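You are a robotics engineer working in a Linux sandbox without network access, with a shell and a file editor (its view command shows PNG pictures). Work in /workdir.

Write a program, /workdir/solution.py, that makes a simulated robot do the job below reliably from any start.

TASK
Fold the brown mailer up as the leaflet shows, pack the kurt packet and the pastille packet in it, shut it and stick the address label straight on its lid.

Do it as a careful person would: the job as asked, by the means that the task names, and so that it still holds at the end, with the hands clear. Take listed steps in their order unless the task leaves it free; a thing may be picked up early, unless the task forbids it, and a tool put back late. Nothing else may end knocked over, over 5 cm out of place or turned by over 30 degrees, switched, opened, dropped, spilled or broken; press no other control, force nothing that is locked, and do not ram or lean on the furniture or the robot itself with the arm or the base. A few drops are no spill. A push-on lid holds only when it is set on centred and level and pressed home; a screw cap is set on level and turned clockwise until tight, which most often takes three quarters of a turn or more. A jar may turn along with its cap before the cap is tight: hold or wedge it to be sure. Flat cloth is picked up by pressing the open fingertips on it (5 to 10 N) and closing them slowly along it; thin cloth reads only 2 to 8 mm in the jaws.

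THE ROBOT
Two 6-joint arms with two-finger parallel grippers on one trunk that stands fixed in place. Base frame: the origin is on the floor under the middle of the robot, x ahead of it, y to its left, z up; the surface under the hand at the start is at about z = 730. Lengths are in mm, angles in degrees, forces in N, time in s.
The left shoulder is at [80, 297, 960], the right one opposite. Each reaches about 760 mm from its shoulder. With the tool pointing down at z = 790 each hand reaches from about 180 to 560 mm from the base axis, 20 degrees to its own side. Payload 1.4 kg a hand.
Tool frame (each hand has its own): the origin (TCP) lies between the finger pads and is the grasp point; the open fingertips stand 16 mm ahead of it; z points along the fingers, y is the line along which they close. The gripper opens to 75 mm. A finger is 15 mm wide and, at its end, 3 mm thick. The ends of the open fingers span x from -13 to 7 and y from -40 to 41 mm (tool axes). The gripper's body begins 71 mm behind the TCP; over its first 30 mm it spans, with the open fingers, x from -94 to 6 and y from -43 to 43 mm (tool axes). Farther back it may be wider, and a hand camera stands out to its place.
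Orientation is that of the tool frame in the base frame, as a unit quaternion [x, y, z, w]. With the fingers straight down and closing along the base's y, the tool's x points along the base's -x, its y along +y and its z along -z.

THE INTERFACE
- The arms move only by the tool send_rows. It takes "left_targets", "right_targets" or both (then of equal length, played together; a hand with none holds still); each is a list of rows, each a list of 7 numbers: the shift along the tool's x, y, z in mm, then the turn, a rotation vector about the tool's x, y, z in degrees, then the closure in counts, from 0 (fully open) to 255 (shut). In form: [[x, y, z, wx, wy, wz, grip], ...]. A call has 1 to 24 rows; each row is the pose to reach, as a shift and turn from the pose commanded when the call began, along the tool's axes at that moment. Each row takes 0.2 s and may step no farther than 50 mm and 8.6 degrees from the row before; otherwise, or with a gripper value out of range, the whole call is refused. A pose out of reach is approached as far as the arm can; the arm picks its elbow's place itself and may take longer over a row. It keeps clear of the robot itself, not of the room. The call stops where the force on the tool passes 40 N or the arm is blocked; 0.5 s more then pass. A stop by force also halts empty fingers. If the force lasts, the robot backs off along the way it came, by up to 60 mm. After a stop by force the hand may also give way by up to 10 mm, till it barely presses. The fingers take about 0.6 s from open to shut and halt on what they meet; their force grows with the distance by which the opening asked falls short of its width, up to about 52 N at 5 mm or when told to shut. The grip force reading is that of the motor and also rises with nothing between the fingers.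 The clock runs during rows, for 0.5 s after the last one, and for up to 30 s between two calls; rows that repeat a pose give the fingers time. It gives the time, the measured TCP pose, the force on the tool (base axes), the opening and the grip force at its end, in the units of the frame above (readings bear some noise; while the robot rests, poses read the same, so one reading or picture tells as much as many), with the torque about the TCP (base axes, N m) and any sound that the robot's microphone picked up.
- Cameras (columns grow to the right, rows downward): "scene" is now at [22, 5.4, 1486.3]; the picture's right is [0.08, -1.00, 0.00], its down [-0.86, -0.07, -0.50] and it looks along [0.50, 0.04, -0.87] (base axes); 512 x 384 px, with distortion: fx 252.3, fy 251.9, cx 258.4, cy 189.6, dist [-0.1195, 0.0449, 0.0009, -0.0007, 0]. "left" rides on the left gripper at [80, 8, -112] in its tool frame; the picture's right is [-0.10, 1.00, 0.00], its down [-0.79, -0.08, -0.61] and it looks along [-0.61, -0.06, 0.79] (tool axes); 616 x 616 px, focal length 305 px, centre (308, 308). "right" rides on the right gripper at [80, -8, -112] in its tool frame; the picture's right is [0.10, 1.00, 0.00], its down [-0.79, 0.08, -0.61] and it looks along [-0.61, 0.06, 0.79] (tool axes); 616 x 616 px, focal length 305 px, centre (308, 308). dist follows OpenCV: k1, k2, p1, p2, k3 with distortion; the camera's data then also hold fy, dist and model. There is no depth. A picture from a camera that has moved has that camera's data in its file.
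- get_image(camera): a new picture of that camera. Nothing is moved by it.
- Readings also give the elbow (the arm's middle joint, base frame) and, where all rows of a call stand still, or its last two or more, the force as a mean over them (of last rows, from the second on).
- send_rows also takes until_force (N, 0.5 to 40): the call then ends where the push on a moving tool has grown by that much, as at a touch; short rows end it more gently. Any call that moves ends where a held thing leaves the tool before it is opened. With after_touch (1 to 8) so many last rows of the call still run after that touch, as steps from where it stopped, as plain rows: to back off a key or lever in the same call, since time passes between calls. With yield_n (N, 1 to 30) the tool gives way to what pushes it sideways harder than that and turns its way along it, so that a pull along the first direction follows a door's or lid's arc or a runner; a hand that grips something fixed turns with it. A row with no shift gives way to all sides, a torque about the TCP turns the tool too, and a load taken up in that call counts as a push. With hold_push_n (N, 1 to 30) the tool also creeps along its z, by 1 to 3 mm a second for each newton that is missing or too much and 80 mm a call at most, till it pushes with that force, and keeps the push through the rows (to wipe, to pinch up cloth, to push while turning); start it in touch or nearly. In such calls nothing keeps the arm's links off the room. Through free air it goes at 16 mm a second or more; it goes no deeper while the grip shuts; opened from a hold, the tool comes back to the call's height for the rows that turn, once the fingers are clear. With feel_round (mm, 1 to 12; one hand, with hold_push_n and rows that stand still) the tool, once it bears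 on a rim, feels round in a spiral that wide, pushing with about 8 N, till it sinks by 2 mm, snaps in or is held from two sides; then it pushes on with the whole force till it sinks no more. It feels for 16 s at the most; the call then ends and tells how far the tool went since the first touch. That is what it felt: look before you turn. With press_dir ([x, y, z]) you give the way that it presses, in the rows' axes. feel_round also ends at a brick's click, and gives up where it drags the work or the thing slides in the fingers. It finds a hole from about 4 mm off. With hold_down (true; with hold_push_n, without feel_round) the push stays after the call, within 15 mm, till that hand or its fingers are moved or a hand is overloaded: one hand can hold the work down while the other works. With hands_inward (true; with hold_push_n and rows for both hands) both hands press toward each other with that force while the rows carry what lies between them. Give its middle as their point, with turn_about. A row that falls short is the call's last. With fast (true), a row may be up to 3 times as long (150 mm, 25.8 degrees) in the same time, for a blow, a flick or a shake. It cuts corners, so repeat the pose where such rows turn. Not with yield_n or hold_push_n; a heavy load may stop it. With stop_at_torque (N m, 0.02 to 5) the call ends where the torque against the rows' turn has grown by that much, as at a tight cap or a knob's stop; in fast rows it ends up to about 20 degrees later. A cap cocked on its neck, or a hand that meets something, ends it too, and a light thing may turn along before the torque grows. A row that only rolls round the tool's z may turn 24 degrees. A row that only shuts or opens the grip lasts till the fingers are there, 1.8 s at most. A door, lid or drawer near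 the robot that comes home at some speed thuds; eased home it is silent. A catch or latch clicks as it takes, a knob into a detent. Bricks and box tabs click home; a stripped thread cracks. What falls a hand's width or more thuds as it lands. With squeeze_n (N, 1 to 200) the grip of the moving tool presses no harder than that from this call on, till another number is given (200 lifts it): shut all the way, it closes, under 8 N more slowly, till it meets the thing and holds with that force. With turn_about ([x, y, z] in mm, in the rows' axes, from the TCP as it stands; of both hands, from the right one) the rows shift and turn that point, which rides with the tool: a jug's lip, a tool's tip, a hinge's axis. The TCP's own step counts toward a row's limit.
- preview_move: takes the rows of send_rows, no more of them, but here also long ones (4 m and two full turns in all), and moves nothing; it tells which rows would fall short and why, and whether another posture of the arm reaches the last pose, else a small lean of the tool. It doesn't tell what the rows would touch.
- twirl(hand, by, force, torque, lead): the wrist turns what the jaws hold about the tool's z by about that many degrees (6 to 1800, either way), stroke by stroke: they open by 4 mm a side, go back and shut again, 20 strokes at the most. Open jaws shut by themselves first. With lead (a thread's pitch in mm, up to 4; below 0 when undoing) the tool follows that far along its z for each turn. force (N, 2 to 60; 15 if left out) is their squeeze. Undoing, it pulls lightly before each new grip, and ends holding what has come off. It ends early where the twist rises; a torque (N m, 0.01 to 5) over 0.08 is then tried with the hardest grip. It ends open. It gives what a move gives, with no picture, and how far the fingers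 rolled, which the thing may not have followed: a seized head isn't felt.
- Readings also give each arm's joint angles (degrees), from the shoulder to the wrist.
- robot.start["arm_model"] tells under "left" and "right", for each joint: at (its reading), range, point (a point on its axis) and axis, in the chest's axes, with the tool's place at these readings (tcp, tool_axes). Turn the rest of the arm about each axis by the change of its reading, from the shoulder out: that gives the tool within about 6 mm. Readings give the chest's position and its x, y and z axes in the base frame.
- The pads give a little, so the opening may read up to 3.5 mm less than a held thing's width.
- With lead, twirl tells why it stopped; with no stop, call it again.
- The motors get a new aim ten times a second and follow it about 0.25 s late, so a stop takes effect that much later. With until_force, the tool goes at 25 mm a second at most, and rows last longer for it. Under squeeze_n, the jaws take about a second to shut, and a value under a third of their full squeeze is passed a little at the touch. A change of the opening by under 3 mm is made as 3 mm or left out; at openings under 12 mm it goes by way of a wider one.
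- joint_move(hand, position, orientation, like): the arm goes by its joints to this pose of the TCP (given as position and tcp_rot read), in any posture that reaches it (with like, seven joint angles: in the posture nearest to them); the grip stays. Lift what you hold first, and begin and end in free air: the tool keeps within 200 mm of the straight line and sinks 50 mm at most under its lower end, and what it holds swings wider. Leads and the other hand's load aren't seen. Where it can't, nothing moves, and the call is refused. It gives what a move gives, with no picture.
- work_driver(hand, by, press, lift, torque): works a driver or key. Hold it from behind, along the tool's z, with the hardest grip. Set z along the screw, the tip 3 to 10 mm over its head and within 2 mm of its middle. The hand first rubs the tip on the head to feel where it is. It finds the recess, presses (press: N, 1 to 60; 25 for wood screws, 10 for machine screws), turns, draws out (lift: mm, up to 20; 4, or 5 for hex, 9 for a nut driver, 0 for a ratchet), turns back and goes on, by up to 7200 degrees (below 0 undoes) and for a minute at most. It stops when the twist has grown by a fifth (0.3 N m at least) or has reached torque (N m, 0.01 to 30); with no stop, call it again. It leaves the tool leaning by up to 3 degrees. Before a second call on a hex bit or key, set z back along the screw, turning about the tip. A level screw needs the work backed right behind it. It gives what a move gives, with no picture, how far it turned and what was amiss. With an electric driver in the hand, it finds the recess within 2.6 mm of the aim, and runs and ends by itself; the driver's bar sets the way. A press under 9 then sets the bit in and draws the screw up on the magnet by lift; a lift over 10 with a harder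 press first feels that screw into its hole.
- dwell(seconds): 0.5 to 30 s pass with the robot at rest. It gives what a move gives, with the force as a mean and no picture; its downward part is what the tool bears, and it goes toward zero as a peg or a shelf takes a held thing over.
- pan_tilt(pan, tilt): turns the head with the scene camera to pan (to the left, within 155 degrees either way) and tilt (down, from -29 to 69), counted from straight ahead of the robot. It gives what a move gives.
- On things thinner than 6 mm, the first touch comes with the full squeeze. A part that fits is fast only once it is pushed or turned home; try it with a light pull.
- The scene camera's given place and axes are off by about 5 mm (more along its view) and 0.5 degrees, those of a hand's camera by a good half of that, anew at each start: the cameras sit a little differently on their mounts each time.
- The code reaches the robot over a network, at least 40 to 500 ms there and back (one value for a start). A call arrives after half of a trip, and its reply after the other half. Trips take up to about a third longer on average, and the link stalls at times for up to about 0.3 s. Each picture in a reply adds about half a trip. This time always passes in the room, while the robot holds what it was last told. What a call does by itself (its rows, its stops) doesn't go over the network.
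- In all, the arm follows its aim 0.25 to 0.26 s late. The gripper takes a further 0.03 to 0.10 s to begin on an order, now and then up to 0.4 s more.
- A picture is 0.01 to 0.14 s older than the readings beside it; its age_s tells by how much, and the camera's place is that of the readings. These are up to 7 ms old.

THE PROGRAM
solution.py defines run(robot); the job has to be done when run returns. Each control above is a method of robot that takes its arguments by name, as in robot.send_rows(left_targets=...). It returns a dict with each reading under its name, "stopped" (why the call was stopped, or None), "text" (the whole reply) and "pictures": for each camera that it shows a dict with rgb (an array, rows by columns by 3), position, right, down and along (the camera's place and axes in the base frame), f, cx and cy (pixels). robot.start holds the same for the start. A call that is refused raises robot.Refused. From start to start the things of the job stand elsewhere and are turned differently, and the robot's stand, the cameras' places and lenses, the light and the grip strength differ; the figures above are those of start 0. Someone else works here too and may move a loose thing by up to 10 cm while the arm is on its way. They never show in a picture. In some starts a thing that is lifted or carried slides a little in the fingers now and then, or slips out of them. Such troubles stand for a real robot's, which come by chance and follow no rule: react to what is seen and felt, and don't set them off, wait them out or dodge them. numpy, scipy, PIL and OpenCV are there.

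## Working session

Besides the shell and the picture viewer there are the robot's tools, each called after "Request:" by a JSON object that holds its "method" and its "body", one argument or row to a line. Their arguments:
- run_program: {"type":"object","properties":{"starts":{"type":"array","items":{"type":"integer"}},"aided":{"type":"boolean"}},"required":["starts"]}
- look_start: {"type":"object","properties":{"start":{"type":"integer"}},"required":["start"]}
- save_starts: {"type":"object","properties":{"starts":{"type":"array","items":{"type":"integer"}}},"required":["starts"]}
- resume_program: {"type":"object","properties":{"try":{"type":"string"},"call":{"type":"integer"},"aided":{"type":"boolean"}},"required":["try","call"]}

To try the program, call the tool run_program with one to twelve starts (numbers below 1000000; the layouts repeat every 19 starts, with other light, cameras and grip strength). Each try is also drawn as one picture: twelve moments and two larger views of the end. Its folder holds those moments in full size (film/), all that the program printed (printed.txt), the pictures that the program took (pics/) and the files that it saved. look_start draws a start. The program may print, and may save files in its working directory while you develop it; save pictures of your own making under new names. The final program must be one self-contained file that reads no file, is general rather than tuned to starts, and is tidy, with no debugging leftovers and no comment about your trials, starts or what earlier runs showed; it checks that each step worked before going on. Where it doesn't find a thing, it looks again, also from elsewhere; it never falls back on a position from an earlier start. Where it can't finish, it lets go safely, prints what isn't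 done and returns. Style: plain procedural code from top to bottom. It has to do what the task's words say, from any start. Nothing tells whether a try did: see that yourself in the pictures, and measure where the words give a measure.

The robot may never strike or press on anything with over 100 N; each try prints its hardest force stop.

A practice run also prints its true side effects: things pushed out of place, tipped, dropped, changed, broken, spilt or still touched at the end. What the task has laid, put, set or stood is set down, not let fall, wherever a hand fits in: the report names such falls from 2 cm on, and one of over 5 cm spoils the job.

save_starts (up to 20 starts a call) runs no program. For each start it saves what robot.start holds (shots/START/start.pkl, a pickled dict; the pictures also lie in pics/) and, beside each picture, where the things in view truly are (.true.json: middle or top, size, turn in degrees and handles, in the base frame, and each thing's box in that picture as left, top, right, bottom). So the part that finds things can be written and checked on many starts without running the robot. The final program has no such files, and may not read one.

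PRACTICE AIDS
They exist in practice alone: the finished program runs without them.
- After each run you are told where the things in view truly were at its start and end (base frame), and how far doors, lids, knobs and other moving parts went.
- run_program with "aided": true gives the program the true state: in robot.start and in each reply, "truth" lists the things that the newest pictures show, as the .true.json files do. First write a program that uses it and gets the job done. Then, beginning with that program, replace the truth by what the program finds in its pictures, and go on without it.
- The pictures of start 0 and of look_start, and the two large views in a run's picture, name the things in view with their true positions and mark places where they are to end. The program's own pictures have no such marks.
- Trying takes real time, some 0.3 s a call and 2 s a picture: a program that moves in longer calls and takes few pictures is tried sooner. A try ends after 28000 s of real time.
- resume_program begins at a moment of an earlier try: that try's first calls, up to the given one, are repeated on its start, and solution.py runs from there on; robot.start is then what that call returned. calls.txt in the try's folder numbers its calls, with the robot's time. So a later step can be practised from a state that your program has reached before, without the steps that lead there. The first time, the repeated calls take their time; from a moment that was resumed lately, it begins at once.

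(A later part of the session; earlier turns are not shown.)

```bash
cd /workdir && wc -l src/*.py && cat src/g_fold.py
```

```text
   413 src/a_arm.py
    85 src/b_model.py
   172 src/c_see.py
   194 src/d_calib.py
   182 src/dev.py
   111 src/e_things.py
   321 src/f_drag.py
   507 src/g_fold.py
   265 src/h_pack.py
   117 src/i_label.py
   155 src/j_run.py
  2522 total


# ---------------------------------------------------------------- creasing

def pin(p, R, load=10):
    """Holds the mailer down with shut fingertips."""
    p = touching(p, R)
    presses = (2, (2 * load + 6) / 5, (4 * load + 2) / 5, load, load)
    return [way(p + z * UP, R) for z in (10, 4, 0)] + [way(p, R, -press * UP) for press in presses]


def unpin(h, rise=15):
    at_rest = stay(h, force=(0, 0, 0))
    return [stay(h, force=S.arm[h].force / 2), at_rest, way(at_rest.p + 12 * UP, at_rest.R), way(at_rest.p + rise * UP, at_rest.R, step=45)]


def outward(name):
    return along(*PANELS[name].out)


def finger(R, out, opening):
    """The inner corner of the end of the finger on that side."""
    return vec(4.5, np.sign(R[:, 1] @ out) * opening / 2, 16)


def swung(name, edge, angle, reach=1.0, under=0.0):
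    """A point of a panel, a share of the way from its crease to the given edge, with the panel at this angle."""
    panel, edge = PANELS[name], vec(*edge, CARD / 2)
    p = edge - panel.out * ((edge - panel.crease) @ panel.out) * (1 - reach) - under * UP
    return on_panel(name, p, **{name: angle})


def pry_tuck(x, press):
    """Raises the tuck's edge by friction, far enough for it to stay off the table; False if the finger lost the edge."""
    out, held, holding = outward('tuck'), at(0, 20, CARD), slanted(outward('front'), 35, 12)
    R, start = slanted(out, 12), at(x, 308, 0.5)
    fly({'left': route('left', start + 7 * out + 22 * UP, R, opening=45, point=finger(R, out, 45), over=TABLE + 100),
         'right': route('right', held + 24 * UP, holding, opening=0, over=TABLE + 100)})
    against = pin(held, holding, 12)
    move({'left': [way(start + 7 * out + z * UP, R) for z in (10, 4, 0)] + [way(start + 7 * out, R, -3 * UP, hold=2)], 'right': against})
    floor = np.clip(where('left')[2] - start[2], -5, 5) * UP
    acting = [way(start + floor + gap * out, R, -press * UP - push * out)
              for gap, push in ((4, 2), (2, 3.5), (0, 4.5), (0, 5.5), (0, 6.3), (0, 7), (0, 7.5), (0, 8), (0, 8), (0, 8))]

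    def edge(lid):
        return on_panel('tuck', (x, 308, 1), back=min(lid, 9), lid=lid, tuck=min(lid / 4, 4)) + floor

    for a in (0, 0, 0.15, 0.3, 0.6, 1, 1.4, 2, 2.7, 3.5, 4.5, 5.5, 6.5, 7.7, 9, 11, 13, 15, 17, 19, 21, 23, 24, 24):
        radial = unit(edge(a) - on_panel('lid', (x, 127, 1), back=min(a, 9)))
        acting.append(way(edge(a), R, -8 * radial + min(1.3, a / 6) * np.cross(along(1, 0, 0), radial)))
    move({'left': acting, 'right': [way(against[-1].p, holding, -12 * UP + max(0, -w.force @ out - 2.5) * out) for w in acting]})
    overrun = (edge(24) - where('left')) @ radial
    move({'left': [way(edge(18), R, -4 * radial), way(edge(12), R, -1 * radial), way(edge(7) + 8 * out, R), way(edge(6) + 30 * out, R)],
          'right': [way(against[-1].p, holding, -12 * UP + push * out) for push in (1, 0)]})
    return overrun < 20


def break_back():
    """Gets a finger under the raised tuck and lifts it till the back wall's crease gives."""
    out = outward('tuck')
    R = slanted(out, 45, 10)
    edge = on_panel('tuck', (0, 308, 0), back=1, lid=6, tuck=1) if S.box['lid'] < 3 else on_panel('tuck', (0, 308, 0))
    below = edge - min(20, 0.5 * (edge[2] - TABLE)) * UP
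    ways = [way(below + 27 * out + 28 * UP, R, opening=75, point=finger(R, out, 75), swing=8), way(below + 17 * out + 7 * UP, R),
            way(below + 10 * out, R, hold=1), way(below - 5 * out, R, step=8), way(below - 25 * out + 8 * UP, R, 0.5 * UP, step=10)]
    for a in (9, 14, 20, 27, 34, 41, 48, 48, 48, 36, 24, 14):
        ways.append(way(on_panel('tuck', (0, 280, 0), back=max(a, S.box['back']), lid=8, tuck=0), R, 1.2 * UP))
    move({'left': ways + [way(ways[-1].p + 50 * out, R), way(ways[-1].p + 50 * out + 30 * UP, R, opening=0, point=TIP)]})


def tuck_height():
    return on_panel('tuck', (0, 308, 0))[2] - TABLE


def lift_lid_end(least):
    """Creases the blank's back so far that the tuck stands this high off the table."""
    out = outward('tuck')
    for x, press in ((0, 1.8), (-25, 2.6), (25, 1.3), (0, 2.2), (-25, 3.2), (25, 1.8), (0, 2.6), (0, 1.5)):
        try:
            if tuck_height() > 13:
                R, held, holding = slanted(out, 45, 10), at(0, 20, CARD), slanted(-out, 35, 12)
                fly({'left': route('left', at(0, 365, 90), R, opening=75, over=TABLE + 130),
                     'right': route('right', held + 24 * UP, holding, opening=0, over=TABLE + 100)})
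                move({'right': pin(held, holding, 12)})
                break_back()
            elif pry_tuck(x, press):
                break_back()
            move({'right': unpin('right', 60)})
        except Stopped:
            recover()
        look({'back': 12, 'lid': 6}, {'back': 1, 'lid': 3}, x=10, y=10)
        if tuck_height() > least:
            return
        if not is_at(S.first_place, 2) and tuck_height() < 35:
            drag_blank(S.first_place)
    raise GiveUp('the lid could not be lifted off the table')


def beside(h, name, edge, backward):
    """The route that lays an open finger next to a flat panel's edge."""
    out = outward(name)
    R, p = slanted(out, 45, backward), swung(name, edge, 0) + 14 * out + (5.5 + backward / 6) * UP
    return route(h, p + 20 * UP, R, opening=75, point=finger(R, out, 75), over=TABLE + 100) + [way(p + 6 * UP, R), way(p, R)]


def slip_under(h, name, far=34):
    now, out = stay(h), outward(name)
    move({h: [way(now.p - 18 * out + UP, now.R, step=9), way(now.p - far * out + 5 * UP, now.R, step=9, hold=1)]})


def felt_angle(h, name):
    """The angle round a panel's crease at which the fingertip stands."""
    panel = PANELS[name]
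    p = apply(inverse(frames(S.box)[panel.parent]), where(h)) - panel.crease
    return np.degrees(np.arctan2(p[2], p @ panel.out))


def raise_front():
    """Tips the blank by pressing its lid down, gets a finger under the front wall and bends it over."""
    out, edge, holding = outward('front'), (30, -126.3), slanted(outward('back'), 35, 12)
    fly({'left': route('left', on_panel('lid', (0, 215, 30)), holding, opening=0, over=TABLE + 130),
         'right': beside('right', 'front', edge, 10)})
    move({'left': [way(at(0, 215, 25), holding, step=15)] + pin(at(0, 215, CARD), holding, 4)})
    slip_under('right', 'front')
    move({'left': unpin('left', 25)
          + [way(at(0, 205, 90), holding, step=20), way(at(30, 8, 60), holding, step=45), way(at(30, 8, 25), holding)]
          + pin(at(30, 8, CARD), holding, 14)})
    R = stay('right').R

    def at_angle(a, push):
        return way(swung('front', edge, a, 0.82, 1.5), R, frames({**S.box, 'front': a})['front'][:3, 2] * push)

    ways = [way(stay('right').p, R, 1.75 * (UP - out), opening=w, point=finger(R, out, w)) for w in (59, 42, 26)]
    ways += [at_angle(a, push) for a, push in ((22, 4.2), (30, 5.6), (40, 7), (50, 7))]
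    for push in (7, 9, 11):
        move({'right': ways + [at_angle(55, push)] * 2})
        ways = []
        if felt_angle('right', 'front') > 58:
            break
    ways = [at_angle(a, np.interp(a, (90, 135), (4.5, 7))) for a in (70, 81, 92, 103, 114, 125, 136, 136, 136)]
    ways += [at_angle(a, push) for a, push in ((120, 2.8), (104, 0.7), (88, 0), (72, 0), (58, 0))]
    move({'right': ways + [way(ways[-1].p + 30 * (out + UP), R), way(ways[-1].p + 30 * out + 70 * UP, R)]})
    move({'left': unpin('left', 90)})


def stand_lid_up():
    """Pinches the tuck and swings lid and back wall up together, keeping them taut."""
    out, start = outward('back'), dict(S.box)
    held, holding = at(0, 10, CARD), slanted(-out, 22, 12)

    def on_tuck(back, y=274.0, push=0.0, pull=0.0, **more):
        left = np.interp(back, (start['back'], 60), (1, 0))
        bends = {'back': back, 'lid': start['lid'] * left - 4 * (1 - left), 'tuck': start['tuck'] * left}
        T = frames({**S.box, **bends})['tuck']
        R = slanted(out, min(66, 90 - sum(bends.values())), np.interp(S.box['y'], (-10, 90), (20, 42)))
        return way(apply(T, (-5, y, CARD / 2)), R, push * T[:3, 2] + pull * T[:3, 1], swing=8.3, step=45, **more)

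    first = on_tuck(start['back'], 335)
    fly({'left': route('left', first.p, first.R, opening=60, over=TABLE + 150),
         'right': route('right', held + 24 * UP, holding, opening=0, over=TABLE + 100)})
    ways = [on_tuck(start['back'], 305), on_tuck(start['back'], hold=1), on_tuck(start['back'], opening=0, hold=3)]
    move({'left': ways, 'right': pin(held, holding, 14)})
    check_grip('left', CARD)
    ways = [on_tuck(a, push=1.8, pull=np.interp(a, (45, 70), (3.5, 0)))
            for a in np.r_[start['back'] + 2, np.arange(start['back'] + 6, 98, 7), 98]]
    ways += [on_tuck(a) for a in (90, 78, 66, 56)]
    move({'left': ways + [on_tuck(52, opening=60, hold=2), on_tuck(52, 310), on_tuck(52, 345)]})
    move({'right': unpin('right', 60)})


def raise_back():
    """Bends the back wall far over with shut fingertips, so that it stays well up."""
    out, start = outward('back'), S.box['back']
    backward = np.interp(S.box['y'], (-10, 90), (20, 36))
    R, held, holding = slanted(out, 63, backward), at(0, -18, CARD), slanted(-out, 18, 12)

    def behind(back, push=0.0):
        T = frames({**S.box, 'back': back})['back']
        return way(apply(T, (0, 114, -4)), slanted(out, np.interp(back, (55, 90), (63, 52)), backward), push * T[:3, 2], step=45)

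    fly({'left': [way(at(0, 320, 170), stay('left').R, opening=0, step=45), way(at(0, 300, 70), R, step=45, swing=14),
                  way(at(0, 220, 30), R, step=45)],
         'right': route('right', held + 24 * UP, holding, opening=0)})
    ways = [way(at(0, y, z), R) for y, z in ((200, 24), (180, 20), (165, 18), (150, 16), (140, 16), (130, 16), (121, 17), (113, 18))]
    ways += [behind(a, np.interp(a, (start, 110, 126), (1, 4.2, 7.5))) for a in np.r_[np.linspace(start + 4, 126, 9), 126, 126]]
    ways += [behind(a, push) for a, push in ((112, 3), (95, 1), (75, 0), (55, 0))]
    against = pin(held, holding, 14)
    against += [way(against[-1].p, holding, against[-1].force + max(0, -w.force @ out - 3) * out) for w in ways[8:]]
    move({'left': ways + [way(at(0, 170, 60), R), way(at(0, 290, 150), R, step=45)], 'right': against})
    move({'right': unpin('right', 90)})


def ready(h):
    """The route to a place beside the mailer from which the hand's camera sees it."""
    return route(h, at(200 * ACROSS[h], -30, 150), slanted(outward(h + ' outer'), 20, 5), over=TABLE + 130)


def front_grip(h, place=None, angle=85, x=35):
    """Where a hand pinches the upright front wall with the mailer at this place."""
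    box = {**S.box, **dict(zip(PLACE, place_of(S.box) if place is None else place)), 'front': angle}
    R = rz(box['yaw']) @ rx(85 - angle) @ rz(90 - 90 * SIDE[h]) @ ry(-23) @ DOWN
    return apply(frames(box)['front'], (x * ACROSS[h], -104, CARD / 2)), R


def take_front(h, others, **grip):
    """Pinches the front wall and draws it upright; a second try reaches for a wall that leans farther out."""
    p, R = front_grip(h, **grip)
    for out, dip in ((12, 2), (22, 15)):
        start = p + out * outward('front') - dip * UP
        fly({h: route(h, start + (45 + dip) * UP, R, opening=70, over=TABLE + 135), **others})
        move({h: [way(start + 15 * UP, R), way(start, R, hold=1), way(p, R, opening=0, hold=3)]})
        if holds(h, CARD):
            return
        move({h: [way(p, R, opening=30, hold=1), way(p + 50 * UP, R)]})
        others = {}
    raise Stopped('the front wall was missed')


def leave_front(h, p, spring=6, opening=50):
    R, aside = stay(h).R, p + spring * outward('front')
    return [way(p, R), way(aside, R, opening=opening, hold=2), way(aside - 60 * R[:, 2] + 12 * own_side(h), R)]


def slide_to(h, goal):
    """Takes the mailer by its front wall and slides it to another place."""
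    take_front(h, {OTHER[h]: ready(OTHER[h])} if abs(wrap(goal[2] - S.box['yaw'])) < 30 else {}, angle=90, x=55)
    path = best_path(outline(S.box), place_of(S.box), goal, held=True)
    length = max(abs(path[-1, 2] - path[0, 2]) / 6, np.linalg.norm(path[-1, :2] - path[0, :2]) / 20)
    places = [[np.interp(t, np.linspace(0, 1, len(path)), c) for c in path.T] for t in eased(length, 1)]
    move({h: [way(*front_grip(h, place, 90, 55), step=45, swing=8.3) for place in places + places[-1:]]})
    S.box.update(zip(PLACE, goal))
    move({h: leave_front(h, stay(h).p, 9)})
    fly({h: ready(h) for h in SIDE})


def bring_to(h, goal):
    """Slides the mailer to this place till a look shows it there."""
    for _ in range(4):
        before = dict(zip(PLACE, place_of(S.box)))
        try:
            slide_to(h, goal)
        except Stopped:
            recover()
        look({**dict(zip(PLACE, goal)), 'front': 69}, before, x=12, y=12, yaw=6)
        if is_at(goal, 1.3):
            return
    raise GiveUp('the mailer would not slide into place')


def carry_round():
    """Turns the mailer so that its sides point to the two arms."""
    R = front_grip('left')[1]
    fly({'right': rest('right'), 'left': [way(at(0, 290, 150), stay('left').R), way(at(-20, 280, 255), R, step=45, swing=14),
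                                          way(at(-35, 170, 255), R, step=60), way(at(-35, -40, 130), R, step=70)]})
    bring_to('left', S.place_for['ears'])


def pushing(p, R, way_on):
    """Where the shut fingertips are when their end touches p on its way in this direction."""
    return p + 5.5 * R[:, 0] - way_on * (abs(way_on @ R) @ (8, 3, 0))


def ear_ways(h, wall):
    """Ways for shut fingertips that get behind an ear and bend it far in; its wall gives as it is pushed."""
    name, out, back = '%s %s ear' % (h, wall), outward(h + ' outer'), wall == 'back'
    ways = []
    for a, push in ((-40, 0), (-24, 0), (-8, 0.3), (8, 1.2), *((a, 2.1) for a in range(22, 62, 13)),
                    *((a, 1.7) for a in range(75, 168, 14)), (168, 2.5), (168, 2.5), (146, 0.5), (121, 0), (96, 0), (71, 0)):
        R = slanted(out, np.interp(a, (20, 90), (45, 30)), np.interp(a, (-40, 20, 110), (5, 5, 15) if back else (7, 14, 8)))
        T = frames({**S.box, name: a, wall: S.box[wall] + 8 * push * cos(a)})[name]
        p = apply(T, (ACROSS[h] * np.interp(a, (40, 100), (133, 140)), 93 if back else -89, 0))
        p += back * 49 * (1 - cos(min(a, 0))) * out  # deeper under a flat ear, the slanting fingers would jam like a wedge
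        tip = pushing(p, R, T[:3, 2])
        tip[2] = max(tip[2], touching(vec(0, 0, TABLE + 7), R)[2])
        ways.append(way(tip, R, push * T[:3, 2] * (1, 1, back)))
    return ways


def across(h, x, z, y=-10):
    """A point so far out toward this hand's side, and so high."""
    return at(ACROSS[h] * x, y, z)


def fold_ears(h):
    """Bends in those ears of a side that still stand out while the other hand holds the base down."""
    other, out = OTHER[h], outward(h + ' outer')
    held, holding = across(h, 15, CARD), slanted(-out, 25, 12)
    for k, wall in enumerate(wall for wall in ('front', 'back') if S.box['%s %s ear' % (h, wall)] < 74):
        ways = ear_ways(h, wall)
        first, R, aside = ways[0].p, ways[0].R, 45 * out + 12 * outward(wall)
        routes = {h: route(h, first + aside + 25 * UP, R, opening=0, over=TABLE + 120)}
        fly(routes if k else {**routes, other: route(other, held + 24 * UP, holding, opening=0, over=TABLE + 120)})
        ways = ([way(first + aside + 4 * UP, R, hold=1), way(first + aside - 25 * out + 2 * UP, R)] + ways
                + [way(ways[-1].p + 60 * UP + 15 * out, ways[-1].R)])
        move({h: ways} if k else {h: ways, other: pin(held, holding, 14)})
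    move({other: unpin(other, 100)})
    fly({side: ready(side) for side in SIDE})


def side_edge(h):
    return ACROSS[h] * 229.3, -10


def side_ways(h):
    """Ways for a finger that lies under a side flap: they bend the flap upright, ease it back and leave it."""
    under, out = stay(h), outward(h + ' outer')
    ways = [way(under.p, under.R, opening=w, point=finger(under.R, out, w)) for w in (68, 61, 54, 47, 40, 40, 40, 40)]
    for a, push in ((14, 1), (22, 1.7), *((a, 2) for a in range(32, 93, 10)), (98, 2), (98, 2),
                    (85, 1), (70, 0.3), (55, 0), (40, 0), (28, 0)):
        ways.append(way(swung(h + ' outer', side_edge(h), a, 0.83, 1.5), under.R, push * (cos(a) * UP - sin(a) * out)))
    return ways + [way(ways[-1].p + 50 * out + 15 * UP, under.R), way(ways[-1].p + 60 * out + 80 * UP, under.R)]


def raise_side(h):
    """Lifts the mailer by its front wall to get a finger under a side flap, sets it down and bends the flap upright."""
    other, outer = OTHER[h], h + ' outer'
    take_front(other, {h: beside(h, outer, side_edge(h), 28)})
    p, R = front_grip(other)
    move({other: way(p + 42 * UP + 8 * outward('back'), R, step=15)})
    slip_under(h, outer, 28)
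    move({h: side_ways(h), other: [way(p + z * UP, R) for z in (24, 12, 6, 3, 0)] + [way(p, R, -press * UP) for press in (2, 5, 8)]})
    move({other: [way(p, R, -3 * UP)] + leave_front(other, p)})


def hold_ends(h, angle, load):
    """Pinches a back ear and bears down till the back wall is upright; lying on the front ear, the fingers keep that wall up too."""
    other, name, start, out = OTHER[h], h + ' back ear', S.box['back'], outward(h + ' outer')
    backward = np.interp(reach_to(h, across(h, 95, 0, 60)), (455, 505), (6, 22))

    def on_ear(back, press=0.0, above=0.0, **more):
        share = np.interp(back, (start, 90), (0, 1))
        skew = min(5, 10 * share)
        p = on_panel(name, (ACROSS[h] * 146, 100.5, CARD / 2), **{'back': back, name: 88 + skew})
        R = rz(-0.4 * ACROSS[h] * skew) @ slanted(out, -2, backward + (58 - backward) * share)
        to_crease = unit(np.cross(out, np.cross(at(0, 64, 0) - p, out)))
        return way(p + above * UP, R, press * (0.8 * (1 - share) * (to_crease + UP) - UP), **more)

    first = on_ear(start, above=50)
    take_front(other, {h: route(h, first.p, first.R, opening=36, over=TABLE + 120)}, angle=90, x=63)
    pushed_back = (where(other) - stay(other).p) @ outward('back')
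    S.box.update(zip(PLACE[:2], at(0, np.clip(pushed_back - 4, -2, 9), 0)))
    move({h: [on_ear(start, above=15), on_ear(start, hold=1), on_ear(start, opening=0, hold=4)], other: stay(other, force=-3 * UP)},
         squeeze_n=10)
    check_grip(h, CARD)
    move({h: [on_ear(start, 4)] + [on_ear(a, 0.8 * load) for a in np.linspace(start, angle, 8)] + [on_ear(angle, load, hold=2)]}, snaps=1)
    move({h: stay(h, hold=1), other: stay(other)}, squeeze_n=200)
    move({other: leave_front(other, stay(other).p, 0, 30)})
    S.box.update({'front': 88, 'back': 88, name: 90})


def free_ends(h):
    held = stay(h)
    move({h: [way(held.p, held.R), way(held.p, held.R, opening=30, hold=2)]})


def roll_over(h, ease):
    """Pushes a side flap upright and over the ears with one finger, backs its wall with the other and pinches it shut."""
    other, outer, top, inner, out = OTHER[h], h + ' outer', h + ' top', h + ' inner', outward(h + ' outer')

    def straddle(wall, bend, inward, down, clear=0.0):
        first, y = min(0.75 * bend, 90), np.interp(bend, (110, 160), (16, 43))
        T = frames({**S.box, outer: wall, top: first, inner: bend - first})
        outside = apply(T[outer], (ACROSS[h] * 147, y, -np.interp(bend, (60, 100), (9, 0))))
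        inside = apply(T[inner], (ACROSS[h] * np.interp(bend, (50, 110), (197, 210)), y, -clear))
        span = inside - outside
        outward_lean = np.clip(np.degrees(np.arctan2(span[2], -span @ out)), 0, np.interp(wall, (30, 58), (40, 56)))
        R = slanted(out, outward_lean, np.interp(bend, (100, 160), (30, 48)))
        closing = R[:, 1] * np.sign(-R[:, 1] @ out)
        opening = span @ closing if bend > 40 else np.interp(wall, (50, 88), (30, 56))
        return way(inside - closing * opening / 2, R, -inward * out - down * UP, opening=min(75, opening), point=TIP, swing=8.3)

    bent = S.box[top] + S.box[inner]
    if bent < 60:
        steps = [(30, 0, 0, 0, 8), (44, 0, 0.1, -0.1), (58, 0, 0.6, -0.4), (72, 2, 1.2, -0.4), (84, 4, 1.8, -0.2), (91, 8, 3, 0.3),
                 (92, 20, 4.4, 1.6), (92, 32, 5, 3), (92, 44, 4.6, 4.1), (92, 56, 3.7, 4.6), (92, 68, 2.8, 4.4),
                 *[(91, 80, 2, 4.2)] * 4, (91, 92, 1.7, 4)]
    else:
        steps = [(wall, min(bent, 104), push, 0, 14)
                 for wall, push in ((35, 0), (50, 0.5), (62, 1.5), (74, 2.3), (84, 2.8), (91, 3), (91, 3))]
    steps += [(90, 104, 1.4, 4.5), (90, 116, 1.2, 5.8), (90, 126, 1, 7), (90, 134, 1, 7.5),
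              (90, 142, 1, 7.5), (90, 150, 1, 7), (90, 162, 1.2, 5), (90, 174, 1.5, 3)]
    ways = [straddle(*step) for step in steps]
    fly({h: route(h, ways[0].p + 45 * out + 25 * UP, ways[0].R, opening=ways[0].opening, over=TABLE + 150)})
    ways += [way(ways[-1].p, ways[-1].R, -3 * UP, opening=0, hold=2)]
    held = stay(other)
    easing = np.interp(np.arange(-len(ways), 0), (-15, -12, -5, -2), (0, 1, 1, 0.3)) * ease
    others = [way(held.p + 6 * e * UP, held.R, held.force * (1 - e) - 0.8 * (w.force @ out) * out) for e, w in zip(easing, ways)]
    move({h: ways, other: others}, snaps=3)
    check_grip(h, 9)
    S.box.update({outer: 90, top: 85, inner: 93})


def drop_tabs(h):
    """Keeps a light pinch on the rolled wall and presses on its ridge with the palm till the tabs click."""
    def pressing(press, backward=51, above=0.0, **more):
        return way(across(h, 95, 67 + above, -31), slanted(outward(h + ' outer'), -1, backward), -press * UP, point=PALM, **more)

    hardest = 19
    for squeeze in (4, 7, 3, 5):
        move({h: stay(h, hold=1)}, squeeze_n=squeeze)
        borne = go({h: [pressing(press) for press in (4, 9, 13, 16, hardest)]
                    + [pressing(hardest, backward) for backward in (53, 55, 55)]}, snaps=2)
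        if S.clicks >= 2:
            go({h: [pressing(14, 55), pressing(hardest - 4, 55, opening=24, hold=2)]}, snaps=1)
            break
        hardest += np.clip(33 - np.linalg.norm(S.last[h + '_ft_force']), 0, 4) if borne else -3
        move({h: [pressing(10, 55), pressing(3, 53), pressing(3)]}, snaps=1)
        move({h: [pressing(2, opening=15, hold=3), pressing(2, opening=0, hold=3)]}, snaps=1, squeeze_n=200)
        if h == 'left' and width('right') < 10:
            free_ends('right')
    move({h: [pressing(8, 55), pressing(3, 55, opening=24, hold=1), pressing(0, 55, 10), pressing(0, 55, 75)]}, snaps=1, squeeze_n=200)


def seat_tabs(h):
    """Presses shut fingertips on the middle of a rolled wall's ridge."""
    R = upright(h, 16, -3)
    p = pushing(across(h, 91, 66, 0), R, -UP)
    fly({h: route(h, p + 45 * UP, R, opening=0, over=TABLE + 130)})
    go({h: [way(p + z * UP, R) for z in (25, 12, 4, 0)] + [way(p, R, -press * UP) for press in (3, 8, 13, 18, 22, 25, 25)]})
    move({h: unpin(h, 70)}, snaps=1)
    fly({h: ready(h)})


def take_side(h):
    """Pinches a rolled side wall."""
    R, p = slanted(outward(h + ' outer'), 0, 22), across(h, 95, 40)
    fly({h: route(h, p - 65 * R[:, 2], R, opening=40)})
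    move({h: [way(p, R, step=20, hold=1), way(p, R, opening=0, hold=3)]})
    check_grip(h, 9)


def slide_by_side(goal, press):
    """Slides the mailer, pinched by its left wall, to this place and bears down on it there."""
    start, R, ways = place_of(S.box), stay('left').R, []
    for t in eased(max(np.linalg.norm((goal - start)[:2]) / 20, abs(goal[2] - start[2]) / 5), 1):
        S.box.update(zip(PLACE, start + t * (goal - start)))
        ways.append(way(across('left', 95, 40), rz(t * (goal[2] - start[2])) @ R))
    move({'left': ways + [way(ways[-1].p, ways[-1].R, -share * press * UP) for share in (0, 0.4, 1)]})


def slide_between(goal):
    """Clamps the mailer's side walls between the shut fingertips and slides it to this place."""
    def clamp(h, push=0.0, clear=0.0):
        out = outward(h + ' outer')
        R = slanted(out, 35, 22)
        return way(pushing(across(h, 100 + clear, 30 + clear / 2, -25), R, -out), R, -push * out, point=TIP)

    start = place_of(S.box)
    fly({h: route(h, clamp(h, clear=40).p, clamp(h).R, opening=0, over=TABLE + 130) for h in SIDE})
    ways = {h: [clamp(h, clear=clear) for clear in (25, 12, 4, 0)] + [clamp(h, push) for push in (2.5, 5)] for h in SIDE}
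    for t in eased(max(np.linalg.norm((goal - start)[:2]) / 15, abs(goal[2] - start[2]) / 4), 1):
        S.box.update(zip(PLACE, start + t * (goal - start)))
        for h in SIDE:
            ways[h].append(clamp(h, 5))
    move({h: ways[h] + [clamp(h, push) for push in (5, 2, 0)] + [clamp(h, clear=clear) for clear in (12, 40)] for h in SIDE})
    fly({h: ready(h) for h in SIDE})


def square_up(goal):
    """Slides the walled mailer back to this place if it has strayed."""
    for _ in range(3):
        if is_at(goal, 1.2):
            return
        before = dict(zip(PLACE, place_of(S.box)))
        try:
            slide_between(goal)
        except Stopped:
            recover()
        look(dict(zip(PLACE, goal)), before, x=10, y=10, yaw=5)
    if not is_at(goal, 2.5):
        raise GiveUp('the mailer would not slide into place')


def lock_side(h):
    S.clicks = 0
    roll_over(h, h == 'left')
    drop_tabs(h)


def lock_left_side(angle=92, load=10):
    """Rolls the left side over while the right hand holds the end walls up, at this angle and with this load."""
    if not is_at(S.place_for['left'], 2):
        bring_to('right', S.place_for['left'])
    hold_ends('right', angle, load)
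    lock_side('left')
    free_ends('right')
    held = stay('right')
    move({'right': [way(held.p - 50 * held.R[:, 2] + z * UP, held.R) for z in (25, 90)]})
    fly({h: ready(h) for h in SIDE})
    S.box.update(front=87, back=89)


def lock_right_side():
    """Takes the mailer by its rolled side to where the other side has room, and from there to its place for packing."""
    take_side('left')
    slide_by_side(S.place_for['right'], 10)
    look({}, {'right outer': 15}, x=8, y=8, yaw=4, holding=True)
    if S.box['right outer'] < 26:
        fly({'right': beside('right', 'right outer', side_edge('right'), 28)})
        slip_under('right', 'right outer', 28)
        move({'right': side_ways('right')})
    lock_side('right')
    fly({'right': route('right', vec(410, -170, TABLE + 160), slanted(own_side('right'), 20, 5), over=TABLE + 130)})
    slide_by_side(PACKING_PLACE, 0)
    held = stay('left')
    move({'left': [way(held.p, held.R, opening=36, hold=2), way(held.p - 75 * held.R[:, 2], held.R)]})
    fly({h: ready(h) for h in SIDE})
```

```bash
cd /workdir && cat src/dev.py && cat mk.sh && cat exp_plain.py | head -50 && cat exp.py | head -80
```

```text
# ---- development helpers
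import os,re,pickle,time
np.set_printoptions(precision=1,suppress=True,linewidth=220)
def say(*a):
    open('log.txt','a').write(' '.join(str(x) for x in a)+'\n')
def note(r):
    extra=[l for l in r['text'].split('\n') if l.strip() and not l.startswith(('time_s','left_','right_','chest','head','stops so','left joints allow','right joints allow'))]
    if extra: say('  TEXT',r['time_s'],[e[:230] for e in extra])
    if r.get('sound') or r.get('sounds'): say('  SOUND',r.get('sound'),r.get('sounds'))
    if 'truth' in r: S.truth=r['truth']
    record(r)
def start_no():
    m=re.search(r'start(\d+)',os.getcwd());return int(m.group(1)) if m else None
def truth(): return {t['name'].replace('brown mailer ',''):t for t in getattr(S,'truth',None) or S.robot.start.get('truth',[])}
def snap(c):
    r=S.robot.get_image(camera=c)
    if 'truth' in r: S.truth=r['truth']
    return r['pictures'][c]
def M(*p): return apply(S.M,p)
def Md(*d): return S.M[:3,:3]@np.array(d,float)
def true_frame():
    m=truth()['brown mailer'];S.M=pose([m['centre'][0],m['centre'][1],730],rz(m['yaw']))
SHORT={'front wall':'F','back wall':'B','lid':'lid','tuck flap':'tuck'}
for _s in('left','right'):
    for _a,_b in(('front ear','fe'),('back ear','be'),('outer wall','o'),('wall top','t'),('inner wall','i'),('lid wing','w')): SHORT[_s+' '+_a]=_b+_s[0].upper()
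def angles(): return {SHORT.get(k,k):round(v['now']) for k,v in truth().items() if abs(v.get('now',0))>1}
def rep(h,tag=''):
    m=truth().get('brown mailer',{})
    say(tag,h[0],'t',S.last['time_s'],'at',apply(inverse(S.M),where(h)),'dq',true_joints(h)-S.arm[h].aim,'F',S.M[:3,:3].T@S.last[h+'_ft_force'],'w',width(h),m.get('centre'),m.get('yaw'),m.get('tilt'),str(angles()).replace("'",''))
def checkpoint(name):
    d={k:v for k,v in vars(S).items() if k not in('robot','views','rounds','overview','fits','found','rec')};d['last']={k:v for k,v in S.last.items() if k!='pictures'}
    pickle.dump(d,open(f'/workdir/ck/{start_no()}_{S.last["time_s"]:.1f}.pkl','wb'));say('CHECKPOINT',name,S.last['time_s'])
def restore(robot):
    import glob
    t=robot.start['time_s']
    if t<0.5: return False
    fs=glob.glob(f'/workdir/ck/{start_no()}_*.pkl');f=min(fs,key=lambda f:(round(abs(float(f.rsplit('_',1)[1][:-4])-t),1),-os.path.getmtime(f)))
    vars(S).update(pickle.load(open(f,'rb')));S.robot=robot;say('RESTORED',f,t);return True
LONG={'front wall':'front','back wall':'back','lid':'lid','tuck flap':'tuck'}
for _s in('left','right'):
    for _a,_b in(('front ear','front ear'),('back ear','back ear'),('outer wall','outer'),('wall top','top'),('inner wall','inner'),('lid wing','wing')): LONG[_s+' '+_a]=_s+' '+_b
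def true_box():
    t=truth();b=dict(getattr(S,'box',None) or flat_blank(0,0,0));m=t.get('brown mailer')
    if m: b.update(x=m['centre'][0],y=m['centre'][1],yaw=m['yaw'])
    b.update({LONG[k]:v['now'] for k,v in t.items() if k in LONG});return b
def draw_fit(view,box,camera=None,size=400):
    camera=camera_pose(view) if camera is None else camera;im=view.rgb.copy();k=3 if view.name=='scene' else 1
    if hasattr(view,'kind'): im[view.kind==0]=im[view.kind==0]//2+[0,0,70]
    e=find_edges(view,camera,box,3) if hasattr(view,'kind') else None
    im=cv2.resize(im,None,fx=k,fy=k,interpolation=cv2.INTER_CUBIC)
    for T,slab in zip(frames(box).values(),SLABS): cv2.polylines(im,[np.rint(((pixels(view,camera,apply(T,slab.mean(0)))+.5)*k-.5).clip(-4000,4000)).astype(np.int32)],True,(255,255,0),1)
    if e:
        for p in e.uv: cv2.circle(im,tuple(np.rint((p+.5)*k-.5).astype(int).tolist()),2,(0,255,0),-1)
    if k==3:
        u,v=((pixels(view,camera,vec(box['x']+30,box['y'],760)))*3).astype(int);u=np.clip(u,308,1228);v=np.clip(v,308,844);im=im[v-308:v+308,u-308:u+308]
    else: im=im[::-1,::-1]
    return cv2.resize(im,(size,size),interpolation=cv2.INTER_AREA)
def sheet(ims,path,cols=4):
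    ims=list(ims)+[ims[0]*0]*(-len(ims)%cols);cv2.imwrite(path,np.vstack([np.hstack(ims[i:i+cols]) for i in range(0,len(ims),cols)])[...,::-1])
def seen(views,spread,share):
    t=true_box();S.nlook=getattr(S,'nlook',0)+1
    say('  LOOK',S.nlook,'t%.0f'%S.last['time_s'],'share %.2f'%share,' '.join('%s %.0f(%.0f)'%(n,S.box[n],t[n]) for n in spread))
    sheet([draw_fit(v,S.box) for v in views],'look%02d.jpg'%S.nlook,len(views))
    pickle.dump(([SimpleNamespace(**{k:x for k,x in vars(v).items() if k not in('red','light','kind')}) for v in views],S.err,S.mount,S.box,t,spread),open('look%02d.pkl'%S.nlook,'wb'))
_move=move
def rel(h): return apply(inverse(frames(S.box)['base']),where(h))
def brief(tag=''):
    m=truth().get('brown mailer',{});B=inverse(frames(S.box)['base'])
    if getattr(S,'slip',0) and m:
        TB=inverse(frames(true_box())['base']);say('    ',tag,*['%s on%s off%s F%s'%(h[0],apply(TB,where(h)).round().astype(int),(where(h)-stay(h).p).round().astype(int),np.round(S.last[h+'_ft_force']).astype(int)) for h in S.moved],m['centre'],m['yaw']);return
    say('   ',tag,'t%.1f'%S.last['time_s'],*['%s aim%s off%s w%.0f'%(h[0],apply(B,stay(h).p).round().astype(int),(B[:3,:3]@(where(h)-stay(h).p)).round().astype(int),width(h))+(' f%s'%(B[:3,:3]@S.last[h+'_ft_force']).round().astype(int) if getattr(S,'forces',0) else '') for h in S.moved[:1]],'box',apply(B,m.get('centre',[0,0,0])).round().astype(int),'%.0f'%wrap(m.get('yaw',0)-S.box['yaw']),' '.join('%s%d'%(k,v) for k,v in sorted(angles().items()) if not getattr(S,'only',None) or re.search(S.only,k)))
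def move(ways,**o):
    k=getattr(S,'trace',0);S.moved=list(ways)
    if not k or o.get('until_force'): return _move(ways,**o)
    ways={h:[SimpleNamespace(**{**vars(w),'hold':0}) for w in(W if isinstance(W,list) else[W]) for _ in range(w.hold+1)] for h,W in ways.items()}
    for i in range(0,max(map(len,ways.values())),k):
        try: _move({h:W[i:i+k] for h,W in ways.items() if W[i:i+k]},**o)
        finally: both('') if getattr(S,'both',0) else brief('row%d'%(i+k))
def get_picture(name): return snap(name)

def friction_reading(h,q):
    T,P,axes=chain(h,q);J=np.linalg.inv(np.hstack([np.cross(axes,T[:3,3]-P)/1000,axes]))[:3]*STIFFNESS*np.radians(PLAY)
    return np.linalg.norm(J@np.array(np.meshgrid(*[[-1,1]]*6)).reshape(6,-1),axis=0).max()
def card_points(box):
    out=[];names=[]
    for (n,p),T in zip(PANELS.items(),frames(box).values()):
        lo,hi=p.outline.min(0),p.outline.max(0);g=np.mgrid[lo[0]:hi[0]:4,lo[1]:hi[1]:4].reshape(2,-1).T
        g=np.array([q for q in g if cv2.pointPolygonTest(p.outline.astype(np.float32),tuple(map(float,q)),False)>=0])
        out.append(apply(T,np.insert(g,2,1.5,axis=1)));names+=[n]*len(g)
    return np.vstack(out),names
def graze(routes,tag,least=6,first=0):
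    if not hasattr(S,'box'): return
    P,names=card_points(S.box);tree=cKDTree(P);bodies={}
    for h,W in routes.items():
        worst=(99,);prev=S.arm[h]
        for i,arm in enumerate(plan_rows(h,W if isinstance(W,list) else [W])):
            for t in(.5,1):
                B=balls(h,prev.aim+(arm.aim-prev.aim)*t,arm.opening)[first:];d,k=tree.query(B[:,:3]);d=d-B[:,3];j=d.argmin()
                g=gap_to_stand(h,balls(h,prev.aim+(arm.aim-prev.aim)*t,arm.opening))-8
                if g<worst[0]: worst=(round(g),'row',i,'stand')
                if d[j]<worst[0]: worst=(round(d[j]),'row',i,'ball',int(j+first),names[k[j]])
            prev=arm
        f=sys._getframe(1)
        while f.f_code.co_name in('move','go','fly'): f=f.f_back
        if worst[0]<least: say('  GRAZE',tag,'t%.0f'%S.last['time_s'],h,f.f_code.co_name,place_of(S.box),*worst)
if 'mock' in os.getcwd():
    _fly=fly;_go=go
    def fly(routes): graze(routes,'fly');_fly(routes)
    def go(ways,**o):
        if not o.get('fast'): graze(ways,'move',4,6)
        for h,W in ways.items():
            rows=plan_rows(h,W if isinstance(W,list) else [W]);w=max((friction_reading(h,a.aim),i) for i,a in enumerate(rows))
            f=sys._getframe(1)
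            while f.f_code.co_name in('move','go','fly'): f=f.f_back
            if w[0]>24: say('  GRAZE friction t%.0f'%S.last['time_s'],'fly' if o.get('fast') else 'move',h,round(w[0]),rows[w[1]].aim.round(),f.f_code.co_name)
        r=_go(ways,**o);g=gap_between(*[balls(h,S.arm[h].aim,S.arm[h].opening) for h in SIDE])
        if g<15: say('  GRAZE arms t%.0f'%S.last['time_s'],round(g),*[rel(h).round() for h in SIDE])
        return r

def fine(h,tag):
    b=true_box();B=inverse(frames(b)['base']);tip=apply(B@frames(b)[h+' inner'],(ACROSS[h]*231.5,33,1.5));z=B[:3,:3]@tool_pose(h,true_joints(h))[:3,2]
    say('    ',tag,h[0],'t%.1f'%S.last['time_s'],'o%.1f t%.1f i%.1f F%.1f B%.1f'%tuple(b[n] for n in(h+' outer',h+' top',h+' inner','front','back')),'tab x%.1f z%.1f'%(abs(tip[0]),tip[2]),'tip',apply(B,where(h)).round().astype(int),'tilt %.0f'%np.degrees(np.arcsin(z[0]*ACROSS[h])),'w%.1f g%.0f'%(width(h),S.last[h+'_gripper_force']),'boxtilt',truth().get('brown mailer',{}).get('tilt'),'z',*[truth().get(n,{}).get('centre',[0]*3)[2]-763 for n in('front wall','back wall','left outer wall')])
def both(tag):
    b=true_box();B=inverse(frames(b)['base'])
    say('    ',tag,'t%.1f'%S.last['time_s'],'B%.1f lid%.1f tuck%.1f wL%.1f wR%.1f'%tuple(b[n] for n in('back','lid','tuck','left wing','right wing')),'box',place_of(b),truth().get('brown mailer',{}).get('centre',[0]*3)[2],truth().get('brown mailer',{}).get('tilt'),*['%s%s off%s rot%s f%s'%(h[0],apply(B,where(h)).round().astype(int),(B[:3,:3]@(where(h)-stay(h).p)).round().astype(int),(B[:3,:3]@turn_of(tool_pose(h,true_joints(h))[:3,:3]@stay(h).R.T)).round().astype(int),(B[:3,:3]@S.last[h+'_ft_force']).round().astype(int)) for h in S.moved[:1]],'w%.1f/%.1f g%.0f'%(width('right'),S.arm['right'].opening,S.last['right_gripper_force']),'dq',joints('right')-S.arm['right'].aim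)

def lab(tag):
    if 'mock' in os.getcwd(): return
    if tag not in('pinched','peeled','over','laid','left go','end'): return
    V=[take_view(n) for n in(('left','scene') if tag in('over','laid') else ('right','scene') if tag in('pinched','peeled') else ('scene',) if tag=='left go' else ('left','right','scene'))]
    pickle.dump(([SimpleNamespace(**{k:x for k,x in vars(v).items() if k not in('red','light','kind')}) for v in V],S.err,S.mount,S.box,truth(),None),open('lab_%s.pkl'%tag,'wb'))
    t=truth().get('address label',{});b=true_box();B=inverse(frames(b)['base']);f=truth().get('label feeder',{})
    say('    LAB',tag,'t%.1f'%S.last['time_s'],t.get('centre'),t.get('yaw'),t.get('tilt'),'on box',apply(B,t.get('centre',[0,0,0])).round(),'%.0f'%wrap(t.get('yaw',0)-b['yaw']),'tip',where('right').round(),(where('right')-stay('right').p).round(),'w%.1f'%width('right'),'f',np.round(S.last['right_ft_force']),'feeder',f.get('centre'),'lid%.1f'%b['lid'],place_of(b))
def profile(tag):
    if 'mock' in os.getcwd(): return
    views=[take_view(n) for n in('scene','left','right')];b,sh=fit_mailer(views,S.box,{'x':5,'y':5,'yaw':3,'lid':8,'tuck':15});t=true_box()
    say('    PROFILE',tag,'share %.2f'%sh,*['%s %.0f(%.0f)'%(n,b[n],t[n]) for n in('x','y','yaw','lid','tuck')])

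import sys
def set_gauge():
    if truth().get('brown mailer'): S.gauge=frames(true_box())['base']@inverse(frames(S.box)['base']);say('gauge',place_of(S.box),place_of(true_box()))
def record(r):
    S.rec=r
_go0=go
def go(ways,**o):
    ok=_go0(ways,**o);m=truth().get('brown mailer')
    if not m or not hasattr(S,'box') or not S.box: return ok
    f=sys._getframe(1)
    while f.f_code.co_name in('move','go','fly'): f=f.f_back
    B=inverse(frames(true_box())['base'])@getattr(S,'gauge',np.eye(4));old=getattr(S,'old_angles',{});A={**old,**{SHORT[k]:round(v['now']) for k,v in truth().items() if k in SHORT}};S.old_angles=A
    I=lambda v:','.join('%d'%round(x) for x in v)
    open('trace.txt','a').write('%.1f %s%s %s box %s,%d,%d %s\n'%(S.last['time_s'],f.f_code.co_name,'' if ok else ' STOP',' '.join('%s %s o%s f%s w%d'%(h[0].upper(),I(apply(B,where(h))),I(B[:3,:3]@(where(h)-stay(h).p)),I(B[:3,:3]@S.last[h+'_ft_force']),width(h)) for h in ways),I(m['centre']),m['yaw'],m.get('tilt',0),' '.join('%s%d'%(k,A.get(k,0)) for k in sorted(set(A)|set(old)) if abs(A.get(k,0)-old.get(k,0))>0)))
    return ok
def hand_points(h,q,opening):
    T=tool_pose(h,q);y=opening/2+3
    P=[(x,v,z) for x in(-94,-44,6) for v in(-43,0,43) for z in(-71,-101)]+[(x,s*y,16) for x in(-9,7) for s in(1,-1)]+[(x,s*(y+8),-30) for x in(-45,7) for s in(1,-1)]
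    B=balls(h,q,opening)[10:]
    return np.vstack([apply(T,P),B[:,:3]-B[:,3:]*UP])
if 'mock' in os.getcwd():
    _go2=go
    def go(ways,**o):
        f=sys._getframe(1)
        while f.f_code.co_name in('move','go','fly'): f=f.f_back
        L=getattr(S,'things',{}).get('label')
        if L is not None and 'right' in ways and f.f_code.co_name not in('take_label','peel','scoop'):
            W=ways['right'];prev=S.arm['right'];P=[]
            for a in plan_rows('right',W if isinstance(W,list) else[W]):
                P+=[hand_points('right',prev.aim+(a.aim-prev.aim)*t,a.opening) for t in(.33,.67,1)];prev=a
            P=np.vstack(P);Q=(P-L.top)@rz(L.yaw)
            d=np.linalg.norm(np.maximum(np.maximum(vec(-60,-26,-75)-Q,Q-vec(60,92,0)),0),axis=1);k=d.argmin()
            if d[k]<22: say('  GRAZE feeder t%.0f'%S.last['time_s'],f.f_code.co_name,'gap',round(d[k]),'at',apply(inverse(frames(S.box)['base']),P[k]).round())
        return _go2(ways,**o)

_recover=recover
def recover(first=None):
    S.trace=0;S.both=0;_recover(first)

def caller():
    f=sys._getframe(1)
    while f.f_code.co_name in('move','go','fly','plan_rows','graze','<dictcomp>','<listcomp>'): f=f.f_back
    return f.f_code.co_name
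cd /workdir; cat src/[a-y]_*.py src/dev.py ${1:-exp.py} > solution.py; python3 -m py_compile solution.py

NAMES='ready front back carry sideR shift sideL lockL lockR pack wings shut label clear'.split()
STEPS=[(n,f) for n,(_,f) in zip(NAMES,STAGES)]
TRACE={'backed':0}

STOP={}
def work():
    for k,(name,f) in enumerate(STEPS):
        if k<getattr(S,'stage',0): continue
        S.trace=TRACE.get(name,0);S.only=None
        do(f);S.stage=k+1;checkpoint(name);say('   ',str(angles()).replace("'",'').replace(': ',''))
        if STOP.get(start_no())==name: return
def run(robot):
    begin(robot);restore(robot)
    try: work()
    except (GiveUp,robot.Refused) as e: say('GAVE UP',e,S.last['time_s'],S.last.get('stopped'))

NAMES='ready front back carry sideR shift sideL lockL lockR pack wings shut label clear'.split()
STEPS=[(n,f) for n,(_,f) in zip(NAMES,STAGES)]
TRACE={'backed':0}

STOP={}
def work():
    for k,(name,f) in enumerate(STEPS):
        if k<getattr(S,'stage',0): continue
        S.trace=TRACE.get(name,0);S.only=None
        do(f);S.stage=k+1;checkpoint(name);say('   ',str(angles()).replace("'",'').replace(': ',''))
        if STOP.get(start_no())==name: return
def run(robot):
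    begin(robot);restore(robot)
    try: work()
    except (GiveUp,robot.Refused) as e: say('GAVE UP',e,S.last['time_s'],S.last.get('stopped'))

_bend=bend_tuck
def bend_tuck():
    if start_no() in (324,7) and not getattr(S,'weak',0):
        S.weak=1;say('  WEAK no bend');return curl_tuck()
    _bend()
_move9=move
def move(ways,**o):
    if sys._getframe(1).f_code.co_name=='roll_over' and start_no() in (325,7) and not getattr(S,'weak2',0):
        S.weak2=1;say('  WEAK roll')
        _move9({h:w[:8] for h,w in ways.items()},**o);S.place_for['left']=S.place_for['left']+(0,35*(1 if S.place_for['left'][1]<-20 else -1),0);raise Stopped('forced')
    return _move9(ways,**o)
```

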